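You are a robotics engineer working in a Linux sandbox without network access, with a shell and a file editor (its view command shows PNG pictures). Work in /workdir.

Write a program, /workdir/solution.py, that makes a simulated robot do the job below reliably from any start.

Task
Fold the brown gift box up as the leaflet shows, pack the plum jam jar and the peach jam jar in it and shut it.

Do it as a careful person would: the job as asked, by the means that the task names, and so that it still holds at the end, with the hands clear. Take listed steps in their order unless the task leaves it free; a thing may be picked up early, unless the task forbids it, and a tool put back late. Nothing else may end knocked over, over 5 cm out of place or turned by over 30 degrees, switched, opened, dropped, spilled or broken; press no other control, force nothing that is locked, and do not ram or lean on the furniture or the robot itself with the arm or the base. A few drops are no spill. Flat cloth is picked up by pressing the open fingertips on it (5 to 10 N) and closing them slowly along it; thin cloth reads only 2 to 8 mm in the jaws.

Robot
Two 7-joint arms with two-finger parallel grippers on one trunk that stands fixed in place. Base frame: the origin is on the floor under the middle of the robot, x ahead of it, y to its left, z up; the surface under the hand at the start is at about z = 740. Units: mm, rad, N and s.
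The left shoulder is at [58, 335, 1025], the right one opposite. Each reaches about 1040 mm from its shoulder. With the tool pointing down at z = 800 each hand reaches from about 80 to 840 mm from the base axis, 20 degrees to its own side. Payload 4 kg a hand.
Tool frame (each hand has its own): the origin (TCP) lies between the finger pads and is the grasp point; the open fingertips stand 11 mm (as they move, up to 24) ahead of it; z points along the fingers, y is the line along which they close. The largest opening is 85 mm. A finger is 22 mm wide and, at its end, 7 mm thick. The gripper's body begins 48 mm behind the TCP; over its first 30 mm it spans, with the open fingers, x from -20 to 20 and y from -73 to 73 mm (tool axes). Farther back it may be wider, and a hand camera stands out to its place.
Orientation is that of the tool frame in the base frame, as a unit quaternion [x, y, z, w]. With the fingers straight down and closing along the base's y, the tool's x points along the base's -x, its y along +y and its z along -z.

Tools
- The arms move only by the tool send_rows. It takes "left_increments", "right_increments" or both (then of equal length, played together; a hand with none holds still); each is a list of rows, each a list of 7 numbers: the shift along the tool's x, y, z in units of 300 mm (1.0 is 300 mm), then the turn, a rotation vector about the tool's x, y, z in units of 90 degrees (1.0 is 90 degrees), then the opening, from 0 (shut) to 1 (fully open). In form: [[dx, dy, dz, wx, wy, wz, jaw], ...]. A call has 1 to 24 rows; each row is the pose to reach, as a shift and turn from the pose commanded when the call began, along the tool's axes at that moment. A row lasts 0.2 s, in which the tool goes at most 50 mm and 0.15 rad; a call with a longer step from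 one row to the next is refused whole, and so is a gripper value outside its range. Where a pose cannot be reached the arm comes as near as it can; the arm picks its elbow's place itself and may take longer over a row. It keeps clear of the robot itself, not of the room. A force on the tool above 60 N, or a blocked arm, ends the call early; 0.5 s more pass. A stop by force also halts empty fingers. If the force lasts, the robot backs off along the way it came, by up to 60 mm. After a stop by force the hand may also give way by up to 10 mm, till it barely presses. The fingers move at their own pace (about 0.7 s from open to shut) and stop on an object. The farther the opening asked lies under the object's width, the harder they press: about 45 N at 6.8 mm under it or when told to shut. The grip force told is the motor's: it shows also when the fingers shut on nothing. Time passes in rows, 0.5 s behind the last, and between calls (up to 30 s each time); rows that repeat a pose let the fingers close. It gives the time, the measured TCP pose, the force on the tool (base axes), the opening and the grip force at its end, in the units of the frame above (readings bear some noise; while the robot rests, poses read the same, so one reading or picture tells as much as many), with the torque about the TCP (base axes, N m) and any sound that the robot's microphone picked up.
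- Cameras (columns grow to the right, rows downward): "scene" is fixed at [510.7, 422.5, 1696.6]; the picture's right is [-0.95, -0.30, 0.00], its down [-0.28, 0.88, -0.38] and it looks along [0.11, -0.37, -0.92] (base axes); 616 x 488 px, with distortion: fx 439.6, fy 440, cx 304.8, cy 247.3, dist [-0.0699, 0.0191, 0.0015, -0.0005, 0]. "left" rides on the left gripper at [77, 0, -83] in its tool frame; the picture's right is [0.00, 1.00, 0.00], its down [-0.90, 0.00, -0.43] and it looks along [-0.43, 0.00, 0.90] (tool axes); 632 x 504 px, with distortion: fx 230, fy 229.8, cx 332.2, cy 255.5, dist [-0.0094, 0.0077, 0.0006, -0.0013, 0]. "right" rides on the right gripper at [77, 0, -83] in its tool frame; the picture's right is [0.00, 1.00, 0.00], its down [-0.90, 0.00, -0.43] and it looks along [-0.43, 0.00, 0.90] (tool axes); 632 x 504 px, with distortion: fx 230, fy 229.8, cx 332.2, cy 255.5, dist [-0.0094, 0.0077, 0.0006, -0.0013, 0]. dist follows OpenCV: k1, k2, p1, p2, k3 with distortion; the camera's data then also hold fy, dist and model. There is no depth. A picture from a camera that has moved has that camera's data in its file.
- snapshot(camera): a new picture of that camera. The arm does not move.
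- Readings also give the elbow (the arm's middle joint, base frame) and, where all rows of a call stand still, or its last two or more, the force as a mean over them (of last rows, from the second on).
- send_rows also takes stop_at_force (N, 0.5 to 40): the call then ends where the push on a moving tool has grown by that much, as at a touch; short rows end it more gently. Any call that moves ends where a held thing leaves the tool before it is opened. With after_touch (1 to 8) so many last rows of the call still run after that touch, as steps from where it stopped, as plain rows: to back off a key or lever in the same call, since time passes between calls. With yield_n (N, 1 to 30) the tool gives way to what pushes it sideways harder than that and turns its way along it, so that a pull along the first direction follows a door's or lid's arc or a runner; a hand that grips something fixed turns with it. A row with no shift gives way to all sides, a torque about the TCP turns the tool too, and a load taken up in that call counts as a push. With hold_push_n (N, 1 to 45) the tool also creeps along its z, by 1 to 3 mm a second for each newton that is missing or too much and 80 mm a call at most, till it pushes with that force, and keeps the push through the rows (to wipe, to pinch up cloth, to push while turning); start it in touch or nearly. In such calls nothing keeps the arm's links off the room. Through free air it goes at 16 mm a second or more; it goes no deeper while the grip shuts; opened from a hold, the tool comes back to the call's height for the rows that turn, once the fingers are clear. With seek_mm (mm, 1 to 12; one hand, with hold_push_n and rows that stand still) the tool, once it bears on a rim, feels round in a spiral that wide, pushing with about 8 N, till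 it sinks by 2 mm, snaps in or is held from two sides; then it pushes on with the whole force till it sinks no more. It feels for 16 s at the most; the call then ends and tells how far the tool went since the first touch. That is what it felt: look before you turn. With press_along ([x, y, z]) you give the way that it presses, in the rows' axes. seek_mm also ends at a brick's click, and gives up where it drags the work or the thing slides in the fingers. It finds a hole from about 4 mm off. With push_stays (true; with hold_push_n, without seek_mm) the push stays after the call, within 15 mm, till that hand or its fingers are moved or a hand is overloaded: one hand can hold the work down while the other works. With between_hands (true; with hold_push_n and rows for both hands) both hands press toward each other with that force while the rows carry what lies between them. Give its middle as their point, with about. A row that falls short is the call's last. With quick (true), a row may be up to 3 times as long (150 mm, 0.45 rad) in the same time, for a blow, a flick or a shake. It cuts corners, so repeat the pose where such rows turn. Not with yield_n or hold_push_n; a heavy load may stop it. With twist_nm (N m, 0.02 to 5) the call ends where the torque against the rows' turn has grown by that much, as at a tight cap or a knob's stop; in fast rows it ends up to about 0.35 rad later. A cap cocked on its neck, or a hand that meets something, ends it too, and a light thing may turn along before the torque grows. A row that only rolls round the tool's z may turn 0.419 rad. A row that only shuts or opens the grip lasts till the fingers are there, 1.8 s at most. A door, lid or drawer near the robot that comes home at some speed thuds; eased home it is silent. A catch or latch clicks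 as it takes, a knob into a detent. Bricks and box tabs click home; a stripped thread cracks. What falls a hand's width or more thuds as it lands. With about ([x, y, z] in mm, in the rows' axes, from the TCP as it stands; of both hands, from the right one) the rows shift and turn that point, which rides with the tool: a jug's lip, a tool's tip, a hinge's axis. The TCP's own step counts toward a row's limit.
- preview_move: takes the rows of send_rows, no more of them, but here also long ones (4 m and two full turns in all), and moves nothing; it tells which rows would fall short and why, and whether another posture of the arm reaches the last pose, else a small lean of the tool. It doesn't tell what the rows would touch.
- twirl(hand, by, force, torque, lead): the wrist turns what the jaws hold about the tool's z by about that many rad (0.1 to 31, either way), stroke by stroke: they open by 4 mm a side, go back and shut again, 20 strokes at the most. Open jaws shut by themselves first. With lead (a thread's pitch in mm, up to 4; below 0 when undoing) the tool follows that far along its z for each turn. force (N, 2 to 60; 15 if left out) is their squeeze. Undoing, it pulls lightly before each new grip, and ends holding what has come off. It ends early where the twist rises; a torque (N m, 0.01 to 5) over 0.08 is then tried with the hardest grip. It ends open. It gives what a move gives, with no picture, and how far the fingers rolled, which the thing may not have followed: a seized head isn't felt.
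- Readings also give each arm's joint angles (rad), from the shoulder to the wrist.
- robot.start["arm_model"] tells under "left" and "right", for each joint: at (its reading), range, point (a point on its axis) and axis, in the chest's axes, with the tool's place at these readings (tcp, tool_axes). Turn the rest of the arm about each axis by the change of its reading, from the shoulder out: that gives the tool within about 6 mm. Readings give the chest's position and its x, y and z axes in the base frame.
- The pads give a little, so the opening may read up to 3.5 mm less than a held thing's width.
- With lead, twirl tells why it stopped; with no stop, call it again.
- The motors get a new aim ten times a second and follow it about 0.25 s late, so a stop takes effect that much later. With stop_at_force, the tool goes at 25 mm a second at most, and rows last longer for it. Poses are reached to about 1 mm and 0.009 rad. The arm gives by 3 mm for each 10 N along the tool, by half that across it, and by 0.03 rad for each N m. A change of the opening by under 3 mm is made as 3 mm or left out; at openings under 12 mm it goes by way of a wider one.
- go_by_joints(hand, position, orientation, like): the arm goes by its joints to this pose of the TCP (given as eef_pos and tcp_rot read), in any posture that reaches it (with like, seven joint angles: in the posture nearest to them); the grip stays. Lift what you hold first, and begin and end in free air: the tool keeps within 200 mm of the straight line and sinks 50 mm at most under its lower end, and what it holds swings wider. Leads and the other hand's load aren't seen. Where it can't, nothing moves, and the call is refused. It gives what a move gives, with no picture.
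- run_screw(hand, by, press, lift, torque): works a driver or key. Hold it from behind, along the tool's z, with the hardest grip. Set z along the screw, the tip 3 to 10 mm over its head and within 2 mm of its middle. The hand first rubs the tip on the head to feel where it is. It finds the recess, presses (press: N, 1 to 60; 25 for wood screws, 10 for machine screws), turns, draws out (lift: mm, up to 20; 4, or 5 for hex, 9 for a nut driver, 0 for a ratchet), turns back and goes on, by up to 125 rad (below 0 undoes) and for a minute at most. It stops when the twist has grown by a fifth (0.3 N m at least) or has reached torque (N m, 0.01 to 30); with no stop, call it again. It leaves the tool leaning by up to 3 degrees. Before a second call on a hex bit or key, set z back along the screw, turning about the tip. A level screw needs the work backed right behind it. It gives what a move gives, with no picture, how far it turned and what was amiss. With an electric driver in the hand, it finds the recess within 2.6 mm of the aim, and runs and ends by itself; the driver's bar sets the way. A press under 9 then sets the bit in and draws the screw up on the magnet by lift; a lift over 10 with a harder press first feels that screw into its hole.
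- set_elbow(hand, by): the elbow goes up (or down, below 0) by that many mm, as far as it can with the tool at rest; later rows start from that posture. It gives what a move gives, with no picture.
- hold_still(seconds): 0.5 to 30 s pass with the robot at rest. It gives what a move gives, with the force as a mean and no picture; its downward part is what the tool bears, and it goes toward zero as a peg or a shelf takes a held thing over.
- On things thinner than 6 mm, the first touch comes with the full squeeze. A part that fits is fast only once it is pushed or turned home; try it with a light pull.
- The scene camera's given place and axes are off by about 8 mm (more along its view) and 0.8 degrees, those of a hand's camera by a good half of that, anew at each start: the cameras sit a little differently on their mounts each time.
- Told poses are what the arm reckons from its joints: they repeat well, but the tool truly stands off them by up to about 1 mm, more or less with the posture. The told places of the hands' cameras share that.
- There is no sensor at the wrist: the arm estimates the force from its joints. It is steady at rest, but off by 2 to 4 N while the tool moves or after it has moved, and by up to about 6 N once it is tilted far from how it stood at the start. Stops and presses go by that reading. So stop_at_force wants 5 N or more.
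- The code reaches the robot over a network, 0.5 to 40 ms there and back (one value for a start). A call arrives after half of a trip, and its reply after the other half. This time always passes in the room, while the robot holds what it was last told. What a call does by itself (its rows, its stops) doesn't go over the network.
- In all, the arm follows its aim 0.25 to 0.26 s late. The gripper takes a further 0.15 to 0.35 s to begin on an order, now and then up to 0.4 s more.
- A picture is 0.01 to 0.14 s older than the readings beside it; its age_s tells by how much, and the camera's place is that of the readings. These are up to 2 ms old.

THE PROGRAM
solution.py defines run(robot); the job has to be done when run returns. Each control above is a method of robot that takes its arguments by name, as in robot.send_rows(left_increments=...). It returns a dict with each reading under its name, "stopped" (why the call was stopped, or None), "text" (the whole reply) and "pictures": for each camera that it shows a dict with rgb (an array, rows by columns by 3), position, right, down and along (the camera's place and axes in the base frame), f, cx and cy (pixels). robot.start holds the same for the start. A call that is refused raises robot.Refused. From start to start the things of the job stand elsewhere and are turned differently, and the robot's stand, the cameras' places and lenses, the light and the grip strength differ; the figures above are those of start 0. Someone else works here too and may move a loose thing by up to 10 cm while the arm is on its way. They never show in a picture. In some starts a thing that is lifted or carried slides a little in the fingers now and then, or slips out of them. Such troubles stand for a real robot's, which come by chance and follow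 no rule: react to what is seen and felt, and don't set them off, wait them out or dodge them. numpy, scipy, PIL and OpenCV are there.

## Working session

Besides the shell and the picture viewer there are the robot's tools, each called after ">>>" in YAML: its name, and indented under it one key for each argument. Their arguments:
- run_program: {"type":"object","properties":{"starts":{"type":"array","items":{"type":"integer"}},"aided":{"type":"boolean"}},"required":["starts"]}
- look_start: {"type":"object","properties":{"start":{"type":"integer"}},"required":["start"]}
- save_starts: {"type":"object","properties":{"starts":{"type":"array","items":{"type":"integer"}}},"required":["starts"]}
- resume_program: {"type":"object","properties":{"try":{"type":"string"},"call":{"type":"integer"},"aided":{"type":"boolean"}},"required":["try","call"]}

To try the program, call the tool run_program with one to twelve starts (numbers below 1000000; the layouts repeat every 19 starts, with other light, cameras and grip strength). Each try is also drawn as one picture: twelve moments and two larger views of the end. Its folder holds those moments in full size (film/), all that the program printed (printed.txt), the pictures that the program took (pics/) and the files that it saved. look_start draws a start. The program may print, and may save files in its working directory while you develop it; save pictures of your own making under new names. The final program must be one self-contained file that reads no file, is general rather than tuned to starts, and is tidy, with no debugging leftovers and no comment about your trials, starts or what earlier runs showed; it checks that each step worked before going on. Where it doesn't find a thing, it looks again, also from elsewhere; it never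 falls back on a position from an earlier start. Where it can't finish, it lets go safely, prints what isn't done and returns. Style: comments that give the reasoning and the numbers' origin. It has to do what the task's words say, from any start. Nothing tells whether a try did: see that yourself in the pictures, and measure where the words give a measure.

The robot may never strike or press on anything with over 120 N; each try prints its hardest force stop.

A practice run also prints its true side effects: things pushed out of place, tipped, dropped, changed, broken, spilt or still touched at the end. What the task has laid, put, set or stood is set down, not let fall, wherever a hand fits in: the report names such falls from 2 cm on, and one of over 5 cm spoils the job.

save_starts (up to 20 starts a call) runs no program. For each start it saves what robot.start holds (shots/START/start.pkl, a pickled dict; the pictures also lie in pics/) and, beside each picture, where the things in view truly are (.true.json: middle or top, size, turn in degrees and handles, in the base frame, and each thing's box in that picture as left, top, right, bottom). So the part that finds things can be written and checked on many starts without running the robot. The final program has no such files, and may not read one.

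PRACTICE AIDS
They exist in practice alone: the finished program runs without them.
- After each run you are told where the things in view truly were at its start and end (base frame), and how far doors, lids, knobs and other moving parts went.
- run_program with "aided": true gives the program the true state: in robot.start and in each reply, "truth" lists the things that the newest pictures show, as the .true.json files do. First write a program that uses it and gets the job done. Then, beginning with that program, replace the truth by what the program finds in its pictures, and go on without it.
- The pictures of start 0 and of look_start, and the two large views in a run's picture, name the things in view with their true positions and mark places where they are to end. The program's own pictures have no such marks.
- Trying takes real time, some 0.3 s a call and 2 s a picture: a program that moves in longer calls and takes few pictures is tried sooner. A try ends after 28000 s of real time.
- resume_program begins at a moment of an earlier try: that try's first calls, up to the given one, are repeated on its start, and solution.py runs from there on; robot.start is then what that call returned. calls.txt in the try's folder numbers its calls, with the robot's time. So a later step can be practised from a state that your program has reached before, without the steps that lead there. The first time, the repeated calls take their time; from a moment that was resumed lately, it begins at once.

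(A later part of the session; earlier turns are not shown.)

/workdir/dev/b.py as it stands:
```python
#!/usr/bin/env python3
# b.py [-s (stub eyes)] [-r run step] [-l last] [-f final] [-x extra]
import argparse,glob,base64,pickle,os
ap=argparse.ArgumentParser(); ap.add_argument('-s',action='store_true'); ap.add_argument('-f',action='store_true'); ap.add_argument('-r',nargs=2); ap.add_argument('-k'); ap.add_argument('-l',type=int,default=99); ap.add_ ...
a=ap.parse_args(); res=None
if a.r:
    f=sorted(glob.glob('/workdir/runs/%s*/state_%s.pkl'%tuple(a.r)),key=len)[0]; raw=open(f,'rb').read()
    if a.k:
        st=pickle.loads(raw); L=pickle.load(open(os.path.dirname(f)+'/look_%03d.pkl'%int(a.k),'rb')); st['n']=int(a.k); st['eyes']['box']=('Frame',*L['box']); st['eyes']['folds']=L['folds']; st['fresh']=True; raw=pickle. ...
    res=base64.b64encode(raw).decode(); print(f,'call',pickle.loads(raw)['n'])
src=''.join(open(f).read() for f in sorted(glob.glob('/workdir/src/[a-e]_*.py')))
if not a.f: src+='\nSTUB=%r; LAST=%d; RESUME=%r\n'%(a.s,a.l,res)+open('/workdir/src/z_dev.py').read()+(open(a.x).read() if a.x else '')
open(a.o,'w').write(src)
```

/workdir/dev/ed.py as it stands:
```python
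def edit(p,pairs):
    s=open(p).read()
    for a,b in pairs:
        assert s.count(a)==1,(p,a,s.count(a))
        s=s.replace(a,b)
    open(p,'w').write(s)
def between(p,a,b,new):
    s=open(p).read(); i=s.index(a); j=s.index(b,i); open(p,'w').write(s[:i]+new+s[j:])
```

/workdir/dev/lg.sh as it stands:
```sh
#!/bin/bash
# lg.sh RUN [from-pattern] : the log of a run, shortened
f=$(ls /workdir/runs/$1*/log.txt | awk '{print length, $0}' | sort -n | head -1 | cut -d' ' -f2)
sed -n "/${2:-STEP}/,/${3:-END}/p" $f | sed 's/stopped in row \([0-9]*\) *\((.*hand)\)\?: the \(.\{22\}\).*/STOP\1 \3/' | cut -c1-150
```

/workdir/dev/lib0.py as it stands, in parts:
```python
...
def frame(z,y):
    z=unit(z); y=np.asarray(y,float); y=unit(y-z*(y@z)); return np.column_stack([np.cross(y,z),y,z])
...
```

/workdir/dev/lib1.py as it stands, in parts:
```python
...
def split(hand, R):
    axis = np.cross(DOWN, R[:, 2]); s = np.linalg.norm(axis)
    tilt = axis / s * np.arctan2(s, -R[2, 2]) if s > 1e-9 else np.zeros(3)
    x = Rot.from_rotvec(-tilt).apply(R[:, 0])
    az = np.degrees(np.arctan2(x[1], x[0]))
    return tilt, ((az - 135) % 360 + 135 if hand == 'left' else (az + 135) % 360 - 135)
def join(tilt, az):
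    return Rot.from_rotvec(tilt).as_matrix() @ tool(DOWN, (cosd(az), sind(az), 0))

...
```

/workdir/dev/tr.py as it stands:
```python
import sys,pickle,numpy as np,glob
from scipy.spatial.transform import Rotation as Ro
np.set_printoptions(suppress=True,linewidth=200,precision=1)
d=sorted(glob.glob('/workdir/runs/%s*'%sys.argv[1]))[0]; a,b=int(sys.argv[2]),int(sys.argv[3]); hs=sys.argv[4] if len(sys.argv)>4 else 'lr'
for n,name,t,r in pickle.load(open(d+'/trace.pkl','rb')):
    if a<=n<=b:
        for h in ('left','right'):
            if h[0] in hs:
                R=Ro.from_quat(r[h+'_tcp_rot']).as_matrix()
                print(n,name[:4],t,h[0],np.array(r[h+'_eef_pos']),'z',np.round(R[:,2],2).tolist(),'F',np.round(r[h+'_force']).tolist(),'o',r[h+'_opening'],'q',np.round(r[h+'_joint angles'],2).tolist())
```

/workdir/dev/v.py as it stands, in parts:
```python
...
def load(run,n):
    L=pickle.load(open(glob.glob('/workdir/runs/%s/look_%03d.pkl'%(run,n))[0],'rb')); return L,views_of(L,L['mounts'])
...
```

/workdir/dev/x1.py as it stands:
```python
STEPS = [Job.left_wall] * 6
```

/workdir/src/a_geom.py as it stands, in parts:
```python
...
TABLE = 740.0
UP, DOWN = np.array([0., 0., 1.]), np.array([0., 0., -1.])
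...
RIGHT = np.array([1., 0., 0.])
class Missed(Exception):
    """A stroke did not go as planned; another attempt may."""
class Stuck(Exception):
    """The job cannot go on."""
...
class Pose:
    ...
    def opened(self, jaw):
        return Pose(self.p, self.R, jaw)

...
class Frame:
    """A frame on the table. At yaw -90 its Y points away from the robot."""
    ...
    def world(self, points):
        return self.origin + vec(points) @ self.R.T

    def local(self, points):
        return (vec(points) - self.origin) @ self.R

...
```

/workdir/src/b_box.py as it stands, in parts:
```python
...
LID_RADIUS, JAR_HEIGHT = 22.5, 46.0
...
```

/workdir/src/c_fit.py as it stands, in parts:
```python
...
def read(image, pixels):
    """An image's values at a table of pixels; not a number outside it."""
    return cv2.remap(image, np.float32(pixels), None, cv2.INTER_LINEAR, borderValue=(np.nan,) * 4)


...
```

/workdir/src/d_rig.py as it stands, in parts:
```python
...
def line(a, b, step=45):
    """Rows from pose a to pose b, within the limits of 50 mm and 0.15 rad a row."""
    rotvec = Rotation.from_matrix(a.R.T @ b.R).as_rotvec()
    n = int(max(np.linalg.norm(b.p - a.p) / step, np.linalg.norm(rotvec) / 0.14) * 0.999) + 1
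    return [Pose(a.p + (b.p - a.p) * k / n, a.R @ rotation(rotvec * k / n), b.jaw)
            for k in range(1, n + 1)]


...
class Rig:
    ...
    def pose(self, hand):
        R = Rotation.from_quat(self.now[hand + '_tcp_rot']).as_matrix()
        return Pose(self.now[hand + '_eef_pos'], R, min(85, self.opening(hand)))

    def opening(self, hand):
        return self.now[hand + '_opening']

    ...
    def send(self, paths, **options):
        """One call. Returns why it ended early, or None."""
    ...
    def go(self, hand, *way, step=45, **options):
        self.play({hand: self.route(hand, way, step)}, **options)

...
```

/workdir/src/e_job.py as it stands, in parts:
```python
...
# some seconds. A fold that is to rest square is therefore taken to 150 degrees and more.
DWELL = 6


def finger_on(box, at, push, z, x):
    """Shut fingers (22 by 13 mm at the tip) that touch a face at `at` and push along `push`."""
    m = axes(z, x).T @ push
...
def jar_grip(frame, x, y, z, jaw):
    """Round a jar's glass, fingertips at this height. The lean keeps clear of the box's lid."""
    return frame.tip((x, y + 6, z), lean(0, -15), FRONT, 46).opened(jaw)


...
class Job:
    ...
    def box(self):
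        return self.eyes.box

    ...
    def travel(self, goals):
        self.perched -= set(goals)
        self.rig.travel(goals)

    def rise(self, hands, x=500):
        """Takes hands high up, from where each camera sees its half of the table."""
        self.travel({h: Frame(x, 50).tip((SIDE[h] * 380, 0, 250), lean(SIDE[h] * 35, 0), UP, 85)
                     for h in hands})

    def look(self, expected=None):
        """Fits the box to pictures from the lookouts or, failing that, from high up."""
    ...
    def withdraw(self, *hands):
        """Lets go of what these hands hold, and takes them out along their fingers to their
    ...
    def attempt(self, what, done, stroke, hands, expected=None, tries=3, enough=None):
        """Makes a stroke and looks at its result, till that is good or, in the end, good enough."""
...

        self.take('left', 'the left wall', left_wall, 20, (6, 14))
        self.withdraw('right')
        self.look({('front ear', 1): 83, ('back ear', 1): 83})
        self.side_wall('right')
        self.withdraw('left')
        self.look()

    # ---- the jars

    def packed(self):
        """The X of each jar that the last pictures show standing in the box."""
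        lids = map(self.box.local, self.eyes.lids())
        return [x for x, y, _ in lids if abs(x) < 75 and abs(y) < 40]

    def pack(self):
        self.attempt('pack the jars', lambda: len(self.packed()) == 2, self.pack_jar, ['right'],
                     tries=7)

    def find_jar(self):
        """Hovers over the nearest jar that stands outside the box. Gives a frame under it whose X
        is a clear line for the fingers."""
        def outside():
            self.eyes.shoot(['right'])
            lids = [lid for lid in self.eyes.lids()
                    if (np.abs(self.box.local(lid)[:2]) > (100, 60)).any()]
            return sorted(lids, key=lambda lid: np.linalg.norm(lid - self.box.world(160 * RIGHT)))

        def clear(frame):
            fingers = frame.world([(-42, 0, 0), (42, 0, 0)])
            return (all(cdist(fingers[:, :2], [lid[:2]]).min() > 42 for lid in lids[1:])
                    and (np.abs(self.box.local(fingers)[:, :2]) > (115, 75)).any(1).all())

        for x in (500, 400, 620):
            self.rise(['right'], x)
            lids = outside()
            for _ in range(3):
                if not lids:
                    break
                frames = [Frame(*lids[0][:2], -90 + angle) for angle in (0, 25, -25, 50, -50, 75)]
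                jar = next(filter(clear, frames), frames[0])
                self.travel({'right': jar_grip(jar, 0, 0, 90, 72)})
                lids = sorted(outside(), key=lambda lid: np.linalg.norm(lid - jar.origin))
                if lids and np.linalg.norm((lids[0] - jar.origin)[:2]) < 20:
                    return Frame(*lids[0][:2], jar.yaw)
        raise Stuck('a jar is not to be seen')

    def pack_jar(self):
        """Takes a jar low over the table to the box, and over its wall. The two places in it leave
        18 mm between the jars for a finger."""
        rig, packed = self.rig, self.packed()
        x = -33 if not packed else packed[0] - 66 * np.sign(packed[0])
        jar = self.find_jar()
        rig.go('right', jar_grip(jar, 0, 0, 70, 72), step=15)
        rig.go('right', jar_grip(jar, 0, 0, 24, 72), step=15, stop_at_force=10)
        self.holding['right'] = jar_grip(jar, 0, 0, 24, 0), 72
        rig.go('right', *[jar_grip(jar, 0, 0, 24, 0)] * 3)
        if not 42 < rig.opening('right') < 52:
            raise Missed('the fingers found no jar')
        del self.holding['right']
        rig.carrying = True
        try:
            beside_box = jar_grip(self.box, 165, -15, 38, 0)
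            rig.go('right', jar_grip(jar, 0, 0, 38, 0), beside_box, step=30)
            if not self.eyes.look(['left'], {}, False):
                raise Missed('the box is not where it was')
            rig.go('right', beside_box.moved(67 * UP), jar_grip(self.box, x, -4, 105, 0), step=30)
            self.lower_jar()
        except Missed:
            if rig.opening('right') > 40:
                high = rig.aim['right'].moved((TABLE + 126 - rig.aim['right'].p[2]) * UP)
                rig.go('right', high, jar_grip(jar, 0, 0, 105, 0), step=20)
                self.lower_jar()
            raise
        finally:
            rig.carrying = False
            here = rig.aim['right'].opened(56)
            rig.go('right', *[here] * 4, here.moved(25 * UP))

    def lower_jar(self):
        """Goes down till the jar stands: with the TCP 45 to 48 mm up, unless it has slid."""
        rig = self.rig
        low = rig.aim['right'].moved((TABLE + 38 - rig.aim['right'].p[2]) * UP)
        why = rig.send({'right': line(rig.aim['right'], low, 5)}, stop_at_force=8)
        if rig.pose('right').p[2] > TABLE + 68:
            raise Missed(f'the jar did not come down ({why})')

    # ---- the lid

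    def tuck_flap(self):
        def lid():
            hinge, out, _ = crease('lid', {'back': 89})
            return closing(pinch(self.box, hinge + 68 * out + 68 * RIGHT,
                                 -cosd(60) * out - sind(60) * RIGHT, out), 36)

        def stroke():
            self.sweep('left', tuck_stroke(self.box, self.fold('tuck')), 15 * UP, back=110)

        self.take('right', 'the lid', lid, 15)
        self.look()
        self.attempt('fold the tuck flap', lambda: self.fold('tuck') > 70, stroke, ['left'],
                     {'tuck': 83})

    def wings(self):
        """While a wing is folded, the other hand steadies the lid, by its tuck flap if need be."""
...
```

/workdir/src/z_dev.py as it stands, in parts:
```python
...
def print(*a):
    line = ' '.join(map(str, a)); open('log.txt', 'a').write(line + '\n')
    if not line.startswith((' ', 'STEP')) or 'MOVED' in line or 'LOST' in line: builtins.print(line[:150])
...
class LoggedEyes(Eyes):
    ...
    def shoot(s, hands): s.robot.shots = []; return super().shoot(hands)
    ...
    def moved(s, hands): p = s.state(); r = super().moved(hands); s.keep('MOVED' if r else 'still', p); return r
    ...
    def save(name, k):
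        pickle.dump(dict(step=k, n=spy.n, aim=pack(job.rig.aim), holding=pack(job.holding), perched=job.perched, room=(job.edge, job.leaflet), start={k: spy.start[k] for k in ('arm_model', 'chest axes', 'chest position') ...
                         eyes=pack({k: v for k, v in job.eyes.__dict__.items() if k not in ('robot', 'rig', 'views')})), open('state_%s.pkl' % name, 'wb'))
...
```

```bash
cd /workdir && bash dev/lg.sh 059 | head -40 | cut -c1-170; python3 dev/tr.py 059 168 192 r | cut -c1-100
```

```text
STEP 7 pack [163] t=434
  lids[165] [ 574 -191] [ 647 -179] / [ 575 -193  763] [ 650 -180  763]
  lids[167] [ 573 -192] [ 645 -180] / [ 575 -193  763] [ 650 -180  763]
  look[172] (523 226 -89) err(0.0 -0.2 0.0) sh94
pack the jars: test drop
  look[177] (523 229 -90) err(-0.6 -0.9 -0.1) sh93
  lids[177] [522 112] / [523 110 763] [ 650 -180  763]
  lids[179] [521 105] [ 647 -179] / [523 110 763] [ 650 -180  763]
  lids[181] [520 111] / [523 110 763] [ 650 -180  763]
pack the jars: the fingers found no jar
  look[187] (524 225 -90) err(-0.7 -0.6 -0.0) sh93
  lids[187] [522 107] / [523 105 763] [ 650 -180  763]
  lids[189] [522 101] [ 648 -178] / [523 105 763] [ 650 -180  763]
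  lids[191] [520 106] / [523 105 763] [ 650 -180  763]
pack the jars: the fingers found no jar
  look[198] (524 220 -90) err(-0.9 -0.7 0.0) sh93
  lids[198] [522 104] / [522 101 763] [ 650 -180  763]
  lids[202] [522  97] [ 648 -179] / [522 101 763] [ 650 -180  763]
  lids[204] [520 102] / [522 101 763] [ 650 -180  763]
pack the jars: the fingers found no jar
  look[211] (524 217 -90) err(-0.9 -0.6 0.0) sh94
  lids[211] [521 100] / [522  98 763] [ 650 -180  763]
  lids[213] [522  93] [ 647 -179] / [522  98 763] [ 650 -180  763]
  lids[215] [519  99] / [522  98 763] [ 650 -180  763]
pack the jars: the fingers found no jar
  look[222] (524 213 -90) err(-1.1 -0.6 -0.1) sh94
  lids[222] [521  97] / [522  94 763] [ 650 -180  763]
  lids[224] [521  90] [ 648 -179] / [522  94 763] [ 650 -180  763]
  lids[226] [519  95] / [522  94 763] [ 650 -180  763]
pack the jars: the fingers found no jar
  look[233] (524 208 -90) err(-0.8 -0.4 0.0) sh94
  lids[233] [521  92] / [522  89 763] [ 650 -180  763]
  lids[237] [521  84] [ 647 -179] / [522  89 763] [ 650 -180  763]
  lids[239] [520  90] / [522  89 763] [ 650 -180  763]
pack the jars: the fingers found no jar
  look[245] (524 204 -90) err(-0.9 -0.6 0.0) sh94
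  lids[245] [521  87] / [522  85 763] [ 650 -180  763]
pack the jars: could not pack the jars
  look[247] (524 204 -90) err(-0.9 -0.6 0.1) sh95 FRO=89/89 BAC=89/90 LID=0/0 TUC=2 lFE=90/90 lBE=90/90 lW=0/0 lO=90/90 lT=82/83 lI=98/96 rFE=90/90 rB
STEP 7 pack [247] t=634
168 send 445.5 r [ 573.4 -191.2  831.6] z [0.26, -0.0, -0.97] F [-1.0, 2.0, -0.0] o 72.1 q [0.27, 0.
169 send 447.9 r [ 573.3 -191.3  784.4] z [0.26, -0.0, -0.97] F [-0.0, 1.0, 1.0] o 72.1 q [0.29, 0.7
170 send 449.6 r [ 573.4 -191.9  785.4] z [0.26, -0.0, -0.97] F [0.0, 1.0, 0.0] o 47.5 q [0.29, 0.72
171 send 452.1 r [508.8  60.8 798.7] z [0.26, -0.0, -0.97] F [-1.0, -0.0, -0.0] o 47.5 q [0.87, 0.82
173 send 456.4 r [509.2  61.4 866.3] z [0.26, 0.0, -0.97] F [-3.0, 1.0, -1.0] o 0.0 q [0.85, 0.72, 0
174 send 458.8 r [508.5  61.  891. ] z [0.26, 0.0, -0.97] F [-2.0, 1.0, -1.0] o 56.4 q [0.85, 0.69, 
175 send 464.1 r [505.4  22.1 902. ] z [-0.01, 0.76, -0.65] F [-0.0, 1.0, -2.0] o 85.3 q [0.09, 0.71
178 send 469.8 r [ 500.5 -335.5  998.2] z [-0.0, 0.57, -0.82] F [-3.0, 2.0, -2.0] o 85.3 q [-0.33, 0
180 send 475.6 r [521.5 104.3 851.2] z [0.26, 0.0, -0.97] F [-2.0, -0.0, -0.0] o 72.4 q [0.8, 0.83, 
182 send 476.8 r [520.3 109.7 831.1] z [0.26, -0.0, -0.97] F [-2.0, 1.0, -0.0] o 72.4 q [0.82, 0.86,
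183 send 479.2 r [520.4 109.5 784.8] z [0.26, -0.0, -0.97] F [0.0, -1.0, 0.0] o 72.4 q [0.82, 0.92, 
184 send 485.1 r [520.  110.2 785.5] z [0.26, 0.0, -0.97] F [0.0, -0.0, 2.0] o 56.4 q [0.82, 0.92, -
185 send 491.3 r [504.2  24.9 901.9] z [-0.01, 0.77, -0.64] F [-2.0, 1.0, -2.0] o 85.3 q [-0.07, 0.7
188 send 496.4 r [ 499.1 -337.2  998.7] z [0.0, 0.58, -0.82] F [-2.0, 1.0, -2.0] o 85.3 q [-0.52, 0.
190 send 501.6 r [521.9 101.2 850.8] z [0.26, -0.0, -0.97] F [-1.0, 0.0, 0.0] o 72.4 q [0.7, 0.84, -
192 send 502.8 r [520.5 105.7 831.3] z [0.26, -0.0, -0.97] F [-1.0, 1.0, 1.0] o 72.4 q [0.71, 0.87, 
```

View /workdir/runs/059_start57/film.png

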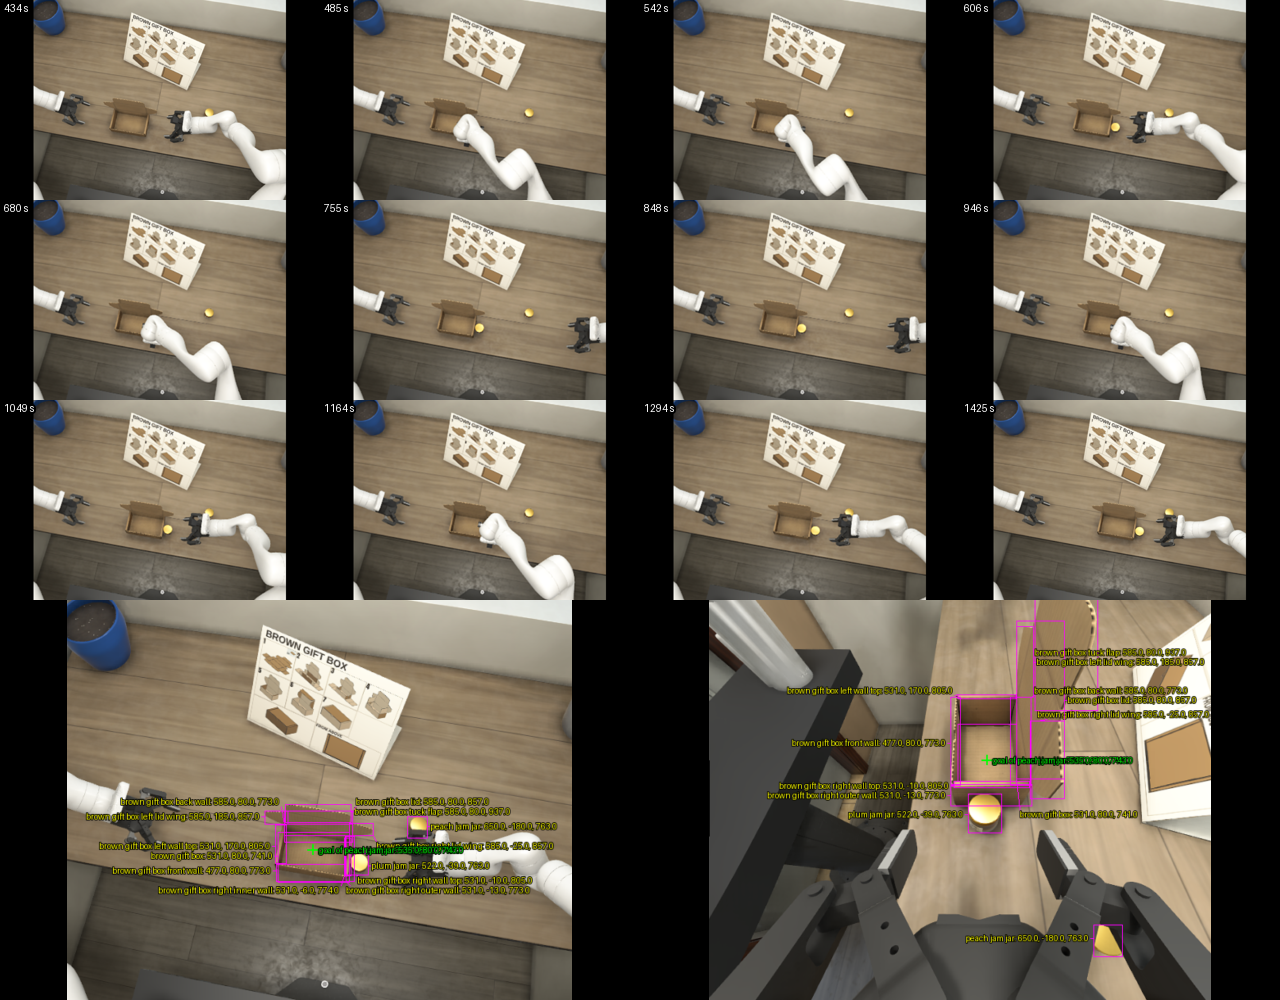

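```bash
cd /workdir && cat > /tmp/t.py <<'E'
import pickle, numpy as np, glob,re
for d in sorted(glob.glob('runs/05[1347]_*')):
    try: T=pickle.load(open(d+'/trace.pkl','rb')); L=open(d+'/log.txt').read()
    except Exception: continue
    m=re.search(r'STEP 7 \w+ \[(\d+)\]',L); m2=re.search(r'STEP 8 \w+ \[(\d+)\]',L)
    if not m or not m2: continue
    a,b=int(m[1]),int(m2[1]); out=[]; t0=None
    S=[x for x in T if a<=x[0]<=b]
    for (n,name,t,r),(n2,_,t2,r2) in zip(S,S[1:]):
        h=42<r['right_opening']<52; h2=42<r2['right_opening']<52
        if h and t0 is None: t0=t
        if h and not h2: out.append('z%.1f F%.0f o%.1f g%.0f %.0fs'%(r['right_eef_pos'][2]-740,r['right_force'][2],r['right_opening'],r['right_grip_force'],t-t0)); t0=None
    J=[l for l in L.splitlines() if 'lids[' in l][-1].split('/')[1]
    print(d[5:],' | '.join(out),J)
E
python3 /tmp/t.py
```

```text
051_start38 z47.5 F2 o47.5 g24 10s | z47.6 F0 o47.9 g24 10s  [520 256 766] [521 189 766]
051_start40 z52.8 F1 o47.2 g32 10s | z49.9 F0 o47.2 g34 10s  [491 263 766] [492 199 766]
051_start43 z47.8 F1 o48.1 g23 10s | z48.1 F-1 o48.1 g23 10s  [520 268 766] [521 202 766]
051_start46 z48.0 F2 o47.6 g30 10s | z61.3 F2 o47.3 g30 9s  [493 262 766] [496 197 766]
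051_start50 z47.9 F0 o47.4 g24 11s | z46.5 F1 o48.1 g24 11s  [523 262 766] [523 197 766]
053_start39 z48.3 F2 o47.2 g34 10s | z48.3 F2 o48.0 g33 10s  [490 256 766] [493 189 766]
053_start41 z48.2 F1 o48.0 g28 10s | z47.8 F1 o48.0 g28 10s  [520 262 766] [522 197 766]
053_start44 z48.1 F-1 o48.0 g30 9s | z48.1 F-0 o47.6 g30 9s  [493 261 766] [491 195 766]
053_start45 z48.4 F-1 o48.0 g34 9s | z48.2 F1 o48.0 g34 9s  [519 191 766] [519 258 766]
053_start47 z47.6 F1 o47.6 g25 10s | z46.6 F3 o47.6 g24 10s  [490 262 766] [490 197 766]
053_start49 z47.4 F0 o47.6 g27 9s | z47.0 F-0 o47.3 g26 10s  [520 262 766] [520 197 766]
054_start48 z47.3 F1 o47.9 g21 9s | z47.2 F2 o47.9 g21 10s  [489 193 766] [490 262 766]
054_start56 z48.7 F2 o47.6 g43 10s | z48.0 F1 o48.0 g44 10s  [494 258 766] [495 191 766]
054_start61 z48.0 F1 o47.6 g30 9s | z47.8 F1 o48.0 g30 9s  [487 256 766] [489 188 766]
057_start51 z47.8 F-3 o47.2 g30 10s | z48.9 F-2 o47.9 g29 9s  [490 195 766] [491 262 766]
057_start52 z47.6 F2 o48.0 g39 9s | z48.5 F2 o47.2 g39 9s  [496 192 766] [498 258 766]
057_start53 z48.9 F-0 o47.2 g23 10s | z48.1 F-0 o47.2 g23 10s  [518 259 766] [520 191 766]
057_start54 z47.5 F-1 o47.3 g38 11s | z46.1 F0 o47.9 g37 9s  [493 259 766] [490 192 766]
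057_start55 z47.8 F0 o47.4 g38 9s | z47.7 F0 o47.7 g37 9s  [491 258 766] [490 190 766]
057_start57 z63.3 F2 o46.7 g27 9s | z47.7 F0 o48.1 g28 10s  [526 258 766] [521 189 766]
```

```bash
cd /workdir && cat > /tmp/t.py <<'E'
import pickle, numpy as np, glob,re
for d in ['runs/051_start40','runs/051_start46','runs/057_start57','runs/057_start55']:
    T=pickle.load(open(d+'/trace.pkl','rb')); L=open(d+'/log.txt').read()
    a=int(re.search(r'STEP 7 \w+ \[(\d+)\]',L)[1]); b=int(re.search(r'STEP 8 \w+ \[(\d+)\]',L)[1])
    print(d)
    for n,name,t,r in T:
        if a<=n<=b and 40<r['right_opening']<60: print('  ',n,round(t,1),np.round(r['right_eef_pos']),np.round(r['right_force']),r['right_opening'],r['right_grip_force'])
    for f in sorted(glob.glob(d+'/look_*.pkl')):
        n=int(f[-7:-4])
        if a<n<=b:
            P=pickle.load(open(f,'rb'))
            if len(P['shots'])==1:
                print('   look',n,[{k:v for k,v in t.items() if k not in('box','size','bbox')} for t in P['shots'][0]['truth'] if 'jar' in t['name'] and 'goal' not in t['name'] and t['centre'][2]>764.5 and t['centre'][1]<150])
E
python3 /tmp/t.py | cut -c1-250
```

```text
runs/051_start40
   178 452.6 [ 467. -218.  785.] [1. 1. 1.] 47.9 33.5
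   179 455.3 [479.  63. 798.] [ 0.  0. -1.] 47.5 33.2
   181 458.2 [492. 262. 865.] [ 0.  0. -1.] 47.2 31.8
   182 462.2 [492. 261. 793.] [-1. -1.  1.] 47.2 32.2
   183 464.3 [492. 261. 818.] [ 0.  0. -0.] 56.4 0.1
   193 485.3 [ 570. -213.  787.] [0. 0. 1.] 47.2 33.7
   194 488.0 [479.  64. 800.] [-0. -0. -0.] 47.2 33.7
   196 490.7 [492. 200. 866.] [-0. -0. -0.] 47.2 33.7
   197 495.0 [492. 199. 790.] [ 0. -1.  0.] 47.2 33.5
   198 496.9 [491. 198. 815.] [ 0.  1. -0.] 56.4 0.1
   look 180 [{'name': 'plum jam jar', 'centre': [478.0, 63.0, 776.0], 'yaw': -105.0, 'tilt': 0, 'foot_top_z': [752.0, 799.0]}]
   look 195 [{'name': 'peach jam jar', 'centre': [479.0, 64.0, 776.0], 'yaw': -78.0, 'tilt': 0, 'foot_top_z': [753.0, 799.0]}]
runs/051_start46
   177 445.1 [ 486. -239.  786.] [2. 3. 2.] 47.6 30.5
   178 448.0 [472.  63. 798.] [1. 0. 0.] 47.6 30.7
   180 451.1 [489. 261. 866.] [0. 2. 1.] 47.6 31.1
   181 455.4 [490. 262. 788.] [-0.  0.  2.] 47.6 30.1
   182 457.4 [490. 261. 813.] [ 2.  1. -0.] 56.7 0.1
   192 479.7 [ 594. -240.  784.] [ 1. -0.  0.] 47.6 31.1
   193 482.6 [473.  63. 798.] [-1.  0. -0.] 47.3 30.3
   195 485.2 [489. 196. 865.] [ 0.  0. -3.] 47.3 29.8
   196 488.9 [489. 196. 801.] [-2.  2.  2.] 47.3 29.7
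   197 490.8 [489. 195. 826.] [ 1.  1. -2.] 56.4 0.1
   look 179 [{'name': 'plum jam jar', 'centre': [476.0, 64.0, 776.0], 'yaw': -87.0, 'tilt': 0, 'foot_top_z': [753.0, 799.0]}]
   look 194 []
runs/057_start57
   170 450.6 [ 572. -192.  785.] [-0. -0.  0.] 47.5 27.9
   171 453.1 [509.  62. 800.] [-1. -2.  4.] 46.7 27.7
   173 456.1 [518. 259. 865.] [-1. -0. -2.] 46.7 27.5
   174 459.8 [519. 259. 803.] [0. 0. 2.] 46.7 27.2
   175 461.7 [518. 258. 827.] [ 0. -0. -1.] 55.9 0.2
   185 482.9 [ 649. -180.  785.] [ 1.  2. -1.] 48.1 27.7
   186 485.7 [510.  62. 798.] [ 0.  2. -1.] 48.1 27.8
   188 488.2 [519. 190. 865.] [-1.  1. -3.] 48.1 27.1
   189 492.4 [520. 190. 788.] [-2. -0.  0.] 48.1 27.8
   190 494.5 [519. 189. 813.] [-2.  2.  0.] 55.9 0.0
   look 172 []
   look 187 [{'name': 'peach jam jar', 'centre': [511.0, 61.0, 776.0], 'yaw': -90.0, 'tilt': 0, 'foot_top_z': [753.0, 799.0]}]
runs/057_start55
   176 455.9 [509. -91. 785.] [ 1. -0. -0.] 47.4 37.8
   177 457.8 [478.  59. 798.] [-1. -2. -2.] 47.4 37.6
   179 460.8 [489. 258. 865.] [ 1. -2. -1.] 47.4 37.1
   180 465.0 [490. 257. 788.] [-0. -4.  0.] 47.4 37.5
   181 467.7 [489. 257. 812.] [-1. -2. -1.] 56.3 0.1
   191 489.6 [ 569. -162.  785.] [-0. -2. -1.] 47.7 37.3
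   192 492.0 [479.  60. 799.] [ 1. -2. -2.] 47.7 37.8
   194 494.4 [489. 191. 865.] [-0. -3. -3.] 47.7 37.6
   195 498.6 [490. 190. 788.] [ 0. -3.  0.] 47.7 37.3
   196 500.7 [489. 190. 813.] [ 1. -3. -2.] 57.0 0.0
   look 178 [{'name': 'plum jam jar', 'centre': [480.0, 59.0, 776.0], 'yaw': -80.0, 'tilt': 0, 'foot_top_z': [753.0, 800.0]}]
   look 193 [{'name': 'peach jam jar', 'centre': [479.0, 60.0, 777.0], 'yaw': -95.0, 'tilt': 0, 'foot_top_z': [754.0, 800.0]}]
```

```bash
cd /workdir && cp -r src /tmp/src_057 && python3 - <<'E'
exec(open('dev/ed.py').read())
s=open('src/e_job.py').read()
a=s.index("    # ---- the jars"); b=s.index("    # ---- the lid\n")
new='''    # ---- the jars

    def in_box(self, lid):
        return (np.abs(self.box.local(lid)[:2]) < (90, 54)).all()

    def packed(self):
        """The X of each jar that the last pictures show standing in the box."""
        return [self.box.local(lid)[0] for lid in self.eyes.lids() if self.in_box(lid)]

    def pack(self):
        self.attempt('pack the jars', lambda: len(self.packed()) == 2, self.pack_jar, ['right'],
                     tries=5)

    def find_jar(self, inside):
        """Hovers over the nearest jar that stands outside the box, or inside it. Gives a frame
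        under the jar whose X is a clear line for the fingers."""
        def jars(near):
            self.eyes.shoot(['right'])
            lids = [lid for lid in self.eyes.lids() if self.in_box(lid) == inside]
            return sorted(lids, key=lambda lid: np.linalg.norm(lid - near))

        def room(frame):
            """The fingers' distance from the other jar and from the walls; 20 mm are plenty."""
            fingers = frame.world([(-42, 0, JAR_HEIGHT), (42, 0, JAR_HEIGHT)])
            walls = (np.abs(self.box.local(fingers)[:, :2]) - (94, 54)).max(1)
            return min(20, *(-walls if inside else walls),
                       *[cdist(fingers, [lid]).min() - LID_RADIUS for lid in lids[1:]])

        for x in (500, 400, 620):
            self.rise(['right'], x)
            lids = jars(self.box.world(160 * RIGHT))
            for _ in range(3):
                if not lids:
                    break
                jar = max((Frame(*lids[0][:2], angle - 90)
                           for angle in (0, 25, -25, 50, -50, 75, 90)), key=room)
                self.travel({'right': jar_grip(jar, 0, 0, 90, 72)})
                lids = jars(jar.origin)
                if lids and np.linalg.norm((lids[0] - jar.origin)[:2]) < 20:
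                    return Frame(*lids[0][:2], jar.yaw)
        raise Stuck('a jar is not to be seen')

    def pack_jar(self):
        """Takes a jar low over the table to the box, and over its wall. The two places in it leave
        18 mm between the jars for a finger; a jar that has slipped in between is moved aside."""
        rig, packed = self.rig, self.packed()
        inside = any(abs(x) < 22 for x in packed)
        x = -33 if inside or not packed else packed[0] - 66 * np.sign(packed[0])
        jar = self.find_jar(inside)
        rig.go('right', jar_grip(jar, 0, 0, 70, 72), step=15)
        rig.go('right', jar_grip(jar, 0, 0, 24, 72), step=15, stop_at_force=10)
        self.holding['right'] = jar_grip(jar, 0, 0, 24, 0), 72
        rig.go('right', *[jar_grip(jar, 0, 0, 24, 0)] * 3)
        if not 42 < rig.opening('right') < 52:
            raise Missed('the fingers found no jar')
        del self.holding['right']
        rig.carrying = True
        try:
            near = jar_grip(self.box, *((x, -4) if inside else (165, -15)), 38, 0)
            rig.go('right', jar_grip(jar, 0, 0, 38, 0), near, step=30)
            if not inside:
                if not self.eyes.look(['left'], {}, False):
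                    raise Missed('the box is not where it was')
                self.carry_over(jar_grip(self.box, x, -4, OVER_WALL, 0))
            self.lower_jar()
        except Missed:
            if rig.opening('right') > 40:
                self.carry_over(jar_grip(jar, 0, 0, OVER_WALL, 0))
                self.lower_jar()
            raise
        finally:
            rig.carrying = False
            here = rig.aim['right'].opened(56)
            rig.go('right', *[here] * 4, here.moved(25 * UP))

    def carry_over(self, goal):
        here = self.rig.aim['right']
        self.rig.go('right', here.moved((goal.p - here.p) * UP), goal, step=30)

    def lower_jar(self):
        """Goes down till the jar stands: with the TCP 45 to 48 mm up, and up to 20 more if the jar
        has slid. On the other jar or on a wall it would stand 46 mm higher at least."""
        rig = self.rig
        low = rig.aim['right'].moved((TABLE + 38 - rig.aim['right'].p[2]) * UP)
        why = rig.send({'right': line(rig.aim['right'], low, 5)}, stop_at_force=8)
        if rig.pose('right').p[2] > TABLE + 80:
            raise Missed(f'the jar did not come down ({why})')

'''
open('src/e_job.py','w').write(s[:a]+new+s[b:])
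edit('src/e_job.py', [("""DWELL = 6
""", """DWELL = 6
# Fingertips that hold a jar 24 mm above its foot take it over the 66 mm wall at this height, even
# if it has slid by the 20 mm that the grip allows.
OVER_WALL = 113
""")])
E
cat > /tmp/x.py <<'E'

# test: the jar is let go at a given part of its way over the wall
_over = Job.carry_over; DROP = DROPS
def carry_over(job, goal):
    s = job.rig
    if DROP and DROP[0] is not None:
        f = DROP.pop(0); here = s.aim['right']; top = here.moved((goal.p - here.p) * UP)
        if isinstance(f, tuple):     # set down at a given place instead
            s.go('right', top, jar_grip(job.box, *f, OVER_WALL, 0), step=30); job.lower_jar(); mid = s.aim['right']
            s.go('right', *[mid.opened(56)] * 3, mid.opened(56).moved(70 * UP))
        else:
            mid = top.moved((goal.p - top.p) * f)
            s.go('right', top, mid, *[mid.opened(56)] * 4, step=30)
        raise Dropped('test drop')
    if DROP: DROP.pop(0)
    return _over(job, goal)
class Dropped(Exception): pass
_pack = Job.pack_jar
def pack_jar(job):
    try: _pack(job)
    except Dropped: raise Missed('test drop')
Job.carry_over, Job.pack_jar = carry_over, pack_jar
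E
sed 's/DROPS/[0.2, 0.82]/' /tmp/x.py > /tmp/x1.py; python3 dev/b.py -r 057_start57 7 -l 8 -x /tmp/x1.py
```

```text
/workdir/runs/057_start57/state_7.pkl call 163
```

>>> resume_program:
  try: "057_start57"
  call: 163
  aided: true

```text
start 57: the program ran to its end; ended at 598 s after 78 calls; force stops 0; side effects: plum jam was dropped, not set down; plum jam jar was let fall 8 cm into its place; picture: runs/060_start57/film.png
truly, at the start (base frame, mm): brown gift box middle [523.0, 163.0, 741.0], turned -51.0 degrees; plum jam jar middle [575.0, -193.0, 763.0], turned -53.0 degrees; brown gift box inside top [526.0, 165.0, 743.0], turned -51.0 degrees; peach jam jar middle [650.0, -180.0, 763.0], turned -90.0 degrees; brown gift box left outer wall middle [446.0, 261.0, 741.0], turned to -0.0 degrees (shut 90.0, open 0.0); brown gift box left back ear middle [518.0, 304.0, 741.0], turned to 0.0 degrees (shut 90.0, open 0.0); brown gift box back wall middle [590.0, 216.0, 741.0], turned to -0.0 degrees (shut 90.0, open 0.0); brown gift box left wall top middle [424.0, 288.0, 741.0], turned to 0.0 degrees (shut 90.0, open 0.0); brown gift box left front ear middle [387.0, 200.0, 741.0], turned to -0.0 degrees (shut 90.0, open 0.0); brown gift box front wall middle [457.0, 110.0, 741.0], turned to 0.0 degrees (shut 90.0, open 0.0); brown gift box left inner wall middle [402.0, 315.0, 741.0], turned to 0.0 degrees (shut 90.0, open 0.0); brown gift box left lid wing middle [591.0, 351.0, 741.0], turned to 0.0 degrees (shut 90.0, open 0.0); brown gift box lid middle [656.0, 268.0, 741.0], turned to -0.0 degrees (shut 90.0, open 0.0); brown gift box right outer wall middle [601.0, 65.0, 741.0], turned to -0.0 degrees (shut 90.0, open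 0.0); brown gift box right back ear middle [660.0, 126.0, 741.0], turned to 0.0 degrees (shut 90.0, open 0.0); brown gift box right front ear middle [528.0, 22.0, 741.0], turned to -0.0 degrees (shut 90.0, open 0.0)
truly, at the end (base frame, mm): brown gift box middle [525.0, 242.0, 741.0], turned -92.0 degrees; plum jam jar middle [519.0, 242.0, 766.0], turned -73.0 degrees; brown gift box inside top [529.0, 242.0, 743.0], turned -92.0 degrees; peach jam jar middle [650.0, -180.0, 763.0], turned -90.0 degrees; brown gift box left lid wing middle [583.0, 346.0, 857.0], turned to 0.0 degrees (shut 90.0, open 0.0); brown gift box right lid wing middle [577.0, 135.0, 857.0], turned to 0.0 degrees (shut 90.0, open 0.0); brown gift box left wall top middle [527.0, 332.0, 805.0], turned to 82.8 degrees (shut 90.0, open 0.0); brown gift box right wall top middle [522.0, 152.0, 805.0], turned to 82.4 degrees (shut 90.0, open 0.0); brown gift box left outer wall middle [528.0, 336.0, 773.0], turned to 89.6 degrees (shut 90.0, open 0.0); brown gift box left front ear middle [497.0, 333.0, 772.0], turned to 89.5 degrees (shut 90.0, open 0.0); brown gift box left inner wall middle [527.0, 329.0, 774.0], turned to 96.5 degrees (shut 90.0, open 0.0); brown gift box right outer wall middle [522.0, 149.0, 773.0], turned to 89.6 degrees (shut 90.0, open 0.0); brown gift box right front ear middle [492.0, 153.0, 772.0], turned to 89.5 degrees (shut 90.0, open 0.0); brown gift box left back ear middle [558.0, 331.0, 772.0], turned to 89.5 degrees (shut 90.0, open 0.0); brown gift box right inner wall middle [522.0, 156.0, 774.0], turned to 96.9 degrees (shut 90.0, open 0.0); brown gift box right back ear middle [553.0, 151.0, 772.0], turned to 89.5 degrees (shut 90.0, open 0.0)
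truly, parts that move: brown gift box left outer wall turns from 90 (shut) to 0 (open) degrees: -0 at the start, -0 to 89.6 on the way, 89.6 at the end; brown gift box left back ear turns from 90 (shut) to 0 (open) degrees: 0 at the start, 0 to 89.5 on the way, 89.5 at the end; brown gift box back wall turns from 90 (shut) to 0 (open) degrees: -0 at the start, -0 to 89.2 on the way, 89.2 at the end; brown gift box left wall top turns from 90 (shut) to 0 (open) degrees: 0 at the start, 0 to 82.8 on the way, 82.8 at the end; brown gift box left front ear turns from 90 (shut) to 0 (open) degrees: -0 at the start, -0 to 89.5 on the way, 89.5 at the end; brown gift box front wall turns from 90 (shut) to 0 (open) degrees: 0 at the start, 0 to 89.2 on the way, 89.2 at the end; brown gift box left inner wall turns from 90 (shut) to 0 (open) degrees: 0 at the start, 0 to 96.5 on the way, 96.5 at the end; brown gift box left lid wing turns from 90 (shut) to 0 (open) degrees: 0 at the start, 0 to 0 on the way, 0 at the end
pack the jars: test drop
pack the jars: test drop
pack the jars: a jar is not to be seen
pack the jars: a jar is not to be seen
pack the jars: a jar is not to be seen
pack the jars: a jar is not to be seen
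pack the jars: a jar is not to be seen
Not done: pack the jars
END 598.3 clicks 0 [241]
```

```bash
cd /workdir && bash dev/lg.sh 060 | head -24 | cut -c1-150; python3 - <<'E'
import glob
from PIL import Image
fs=sorted(glob.glob('runs/060_start57/pics/*right.png')); print([f[-13:] for f in fs][:14])
pick=fs[3:9]; W=Image.new('RGB',(3*474,2*378))
for k,f in enumerate(pick): W.paste(Image.open(f).resize((474,378)),(k%3*474,k//3*378))
W.save('view/a.png')
E
```

```text
STEP 7 pack [163] t=434
  lids[165] [ 574 -191] [ 647 -179] / [ 575 -193  763] [ 650 -180  763]
  lids[167] [ 573 -192] [ 644 -180] / [ 575 -193  763] [ 650 -180  763]
  look[172] (523 226 -89) err(0.0 -0.2 -0.0) sh94
pack the jars: test drop
  look[177] (524 243 -92) err(-0.7 -0.8 0.0) sh93
  lids[177] [517  96] / [517  93 763] [ 650 -180  763]
  lids[179] [516  89] [ 648 -179] / [517  93 763] [ 650 -180  763]
  lids[181] [515  93] / [517  93 763] [ 650 -180  763]
  look[186] (524 242 -91) err(0.3 -0.7 0.2) sh92
   NOTE[187] heard: thud
pack the jars: test drop
  look[191] (524 243 -92) err(-0.8 -0.7 0.1) sh94
  lids[191] [518 242] / [519 242 766] [ 650 -180  763]
  lids[193] [ 647 -179] / [519 242 766] [ 650 -180  763]
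  lids[195] [ 647 -180] / [519 242 766] [ 650 -180  763]
  lids[197] [ 650 -179] / [519 242 766] [ 650 -180  763]
pack the jars: a jar is not to be seen
  look[201] (524 244 -92) err(-1.3 -0.9 -0.1) sh94 FRO=89/89 BAC=89/89 LID=0/0 TUC=1/-0 lFE=90/90 lBE=90/90 lW=0/0 lO=90/90 lT=82/83 lI=98/96 rFE=90/9
STEP 7 pack [201] t=511
  lids[201] [518 241] / [519 242 766] [ 650 -180  763]
  lids[203] [ 647 -178] / [519 242 766] [ 650 -180  763]
  lids[205] [ 646 -179] / [519 242 766] [ 650 -180  763]
  lids[207] [ 650 -179] / [519 242 766] [ 650 -180  763]
['200_right.png', '202_right.png', '204_right.png', '215_right.png', '217_right.png', '219_right.png', '230_right.png', '232_right.png', '234_right.png', '236_right.png', '240_right.png', '243_right.png', '245_right.png', '247_right.png']
```

View /workdir/view/a.png

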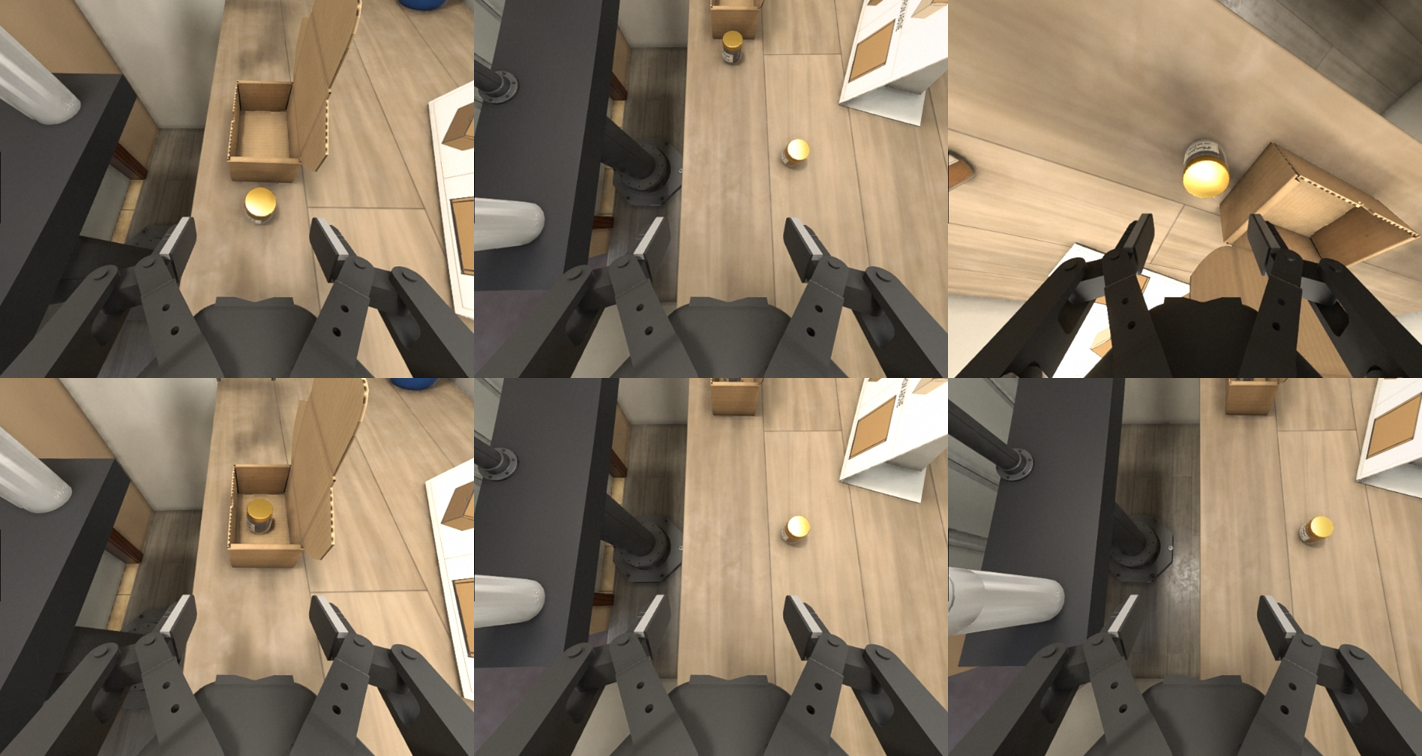

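```bash
cd /workdir && python3 - <<'E'
exec(open('dev/ed.py').read())
edit('src/e_job.py', [("""            self.rise(['right'], x)
            lids = jars(""", """            if inside:
                self.withdraw('right')
            else:
                self.rise(['right'], x)
            lids = jars(""")])
E
sed 's/DROPS/[(119,-8), 0.82]/' /tmp/x.py > /tmp/x1.py; python3 dev/b.py -r 057_start57 7 -x /tmp/x1.py
```

```text
/workdir/runs/057_start57/state_7.pkl call 163
```

>>> resume_program:
  try: "057_start57"
  call: 163
  aided: true

```text
start 57: the program ran to its end; ended at 678 s after 103 calls; force stops 0; side effects: none; picture: runs/061_start57/film.png
truly, at the start (base frame, mm): brown gift box middle [523.0, 163.0, 741.0], turned -51.0 degrees; plum jam jar middle [575.0, -193.0, 763.0], turned -53.0 degrees; brown gift box inside top [526.0, 165.0, 743.0], turned -51.0 degrees; peach jam jar middle [650.0, -180.0, 763.0], turned -90.0 degrees; brown gift box left outer wall middle [446.0, 261.0, 741.0], turned to -0.0 degrees (shut 90.0, open 0.0); brown gift box left back ear middle [518.0, 304.0, 741.0], turned to 0.0 degrees (shut 90.0, open 0.0); brown gift box back wall middle [590.0, 216.0, 741.0], turned to -0.0 degrees (shut 90.0, open 0.0); brown gift box left wall top middle [424.0, 288.0, 741.0], turned to 0.0 degrees (shut 90.0, open 0.0); brown gift box left front ear middle [387.0, 200.0, 741.0], turned to -0.0 degrees (shut 90.0, open 0.0); brown gift box front wall middle [457.0, 110.0, 741.0], turned to 0.0 degrees (shut 90.0, open 0.0); brown gift box left inner wall middle [402.0, 315.0, 741.0], turned to 0.0 degrees (shut 90.0, open 0.0); brown gift box left lid wing middle [591.0, 351.0, 741.0], turned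 to 0.0 degrees (shut 90.0, open 0.0); brown gift box lid middle [656.0, 268.0, 741.0], turned to -0.0 degrees (shut 90.0, open 0.0); brown gift box right outer wall middle [601.0, 65.0, 741.0], turned to -0.0 degrees (shut 90.0, open 0.0); brown gift box right back ear middle [660.0, 126.0, 741.0], turned to 0.0 degrees (shut 90.0, open 0.0); brown gift box right front ear middle [528.0, 22.0, 741.0], turned to -0.0 degrees (shut 90.0, open 0.0)
truly, at the end (base frame, mm): brown gift box right wall top middle [523.0, 136.0, 805.0], turned to 82.4 degrees (shut 90.0, open 0.0); brown gift box left wall top middle [522.0, 316.0, 805.0], turned to 82.8 degrees (shut 90.0, open 0.0); brown gift box right outer wall middle [523.0, 133.0, 773.0], turned to 89.6 degrees (shut 90.0, open 0.0); brown gift box left outer wall middle [522.0, 320.0, 773.0], turned to 89.6 degrees (shut 90.0, open 0.0); brown gift box right lid wing middle [524.0, 144.0, 779.0], turned to 89.1 degrees (shut 90.0, open 0.0); brown gift box left lid wing middle [523.0, 309.0, 779.0], turned to 89.1 degrees (shut 90.0, open 0.0); brown gift box right inner wall middle [523.0, 140.0, 774.0], turned to 96.9 degrees (shut 90.0, open 0.0); brown gift box left inner wall middle [522.0, 313.0, 774.0], turned to 96.5 degrees (shut 90.0, open 0.0); brown gift box lid middle [522.0, 226.0, 802.0], turned to 91.2 degrees (shut 90.0, open 0.0); brown gift box tuck flap middle [471.0, 226.0, 772.0], turned to 88.4 degrees (shut 90.0, open 0.0); brown gift box front wall middle [468.0, 226.0, 773.0], turned to 89.2 degrees (shut 90.0, open 0.0); brown gift box back wall middle [576.0, 227.0, 773.0], turned to 91.2 degrees (shut 90.0, open 0.0); gift box leaflet middle [930.0, 125.0, 873.0], turned -108.0 degrees
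truly, parts that move: brown gift box left outer wall turns from 90 (shut) to 0 (open) degrees: -0 at the start, -0 to 89.6 on the way, 89.6 at the end; brown gift box left back ear turns from 90 (shut) to 0 (open) degrees: 0 at the start, 0 to 89.5 on the way, 89.5 at the end; brown gift box back wall turns from 90 (shut) to 0 (open) degrees: -0 at the start, -0 to 91.2 on the way, 91.2 at the end; brown gift box left wall top turns from 90 (shut) to 0 (open) degrees: 0 at the start, 0 to 82.8 on the way, 82.8 at the end; brown gift box left front ear turns from 90 (shut) to 0 (open) degrees: -0 at the start, -0 to 89.5 on the way, 89.5 at the end; brown gift box front wall turns from 90 (shut) to 0 (open) degrees: 0 at the start, 0 to 89.5 on the way, 89.2 at the end; brown gift box left inner wall turns from 90 (shut) to 0 (open) degrees: 0 at the start, 0 to 96.5 on the way, 96.5 at the end; brown gift box left lid wing turns from 90 (shut) to 0 (open) degrees: 0 at the start, 0 to 148 on the way, 89.1 at the end
pack the jars: test drop
The jars are packed and the box is shut.
END 677.9 clicks 0 [266]
```

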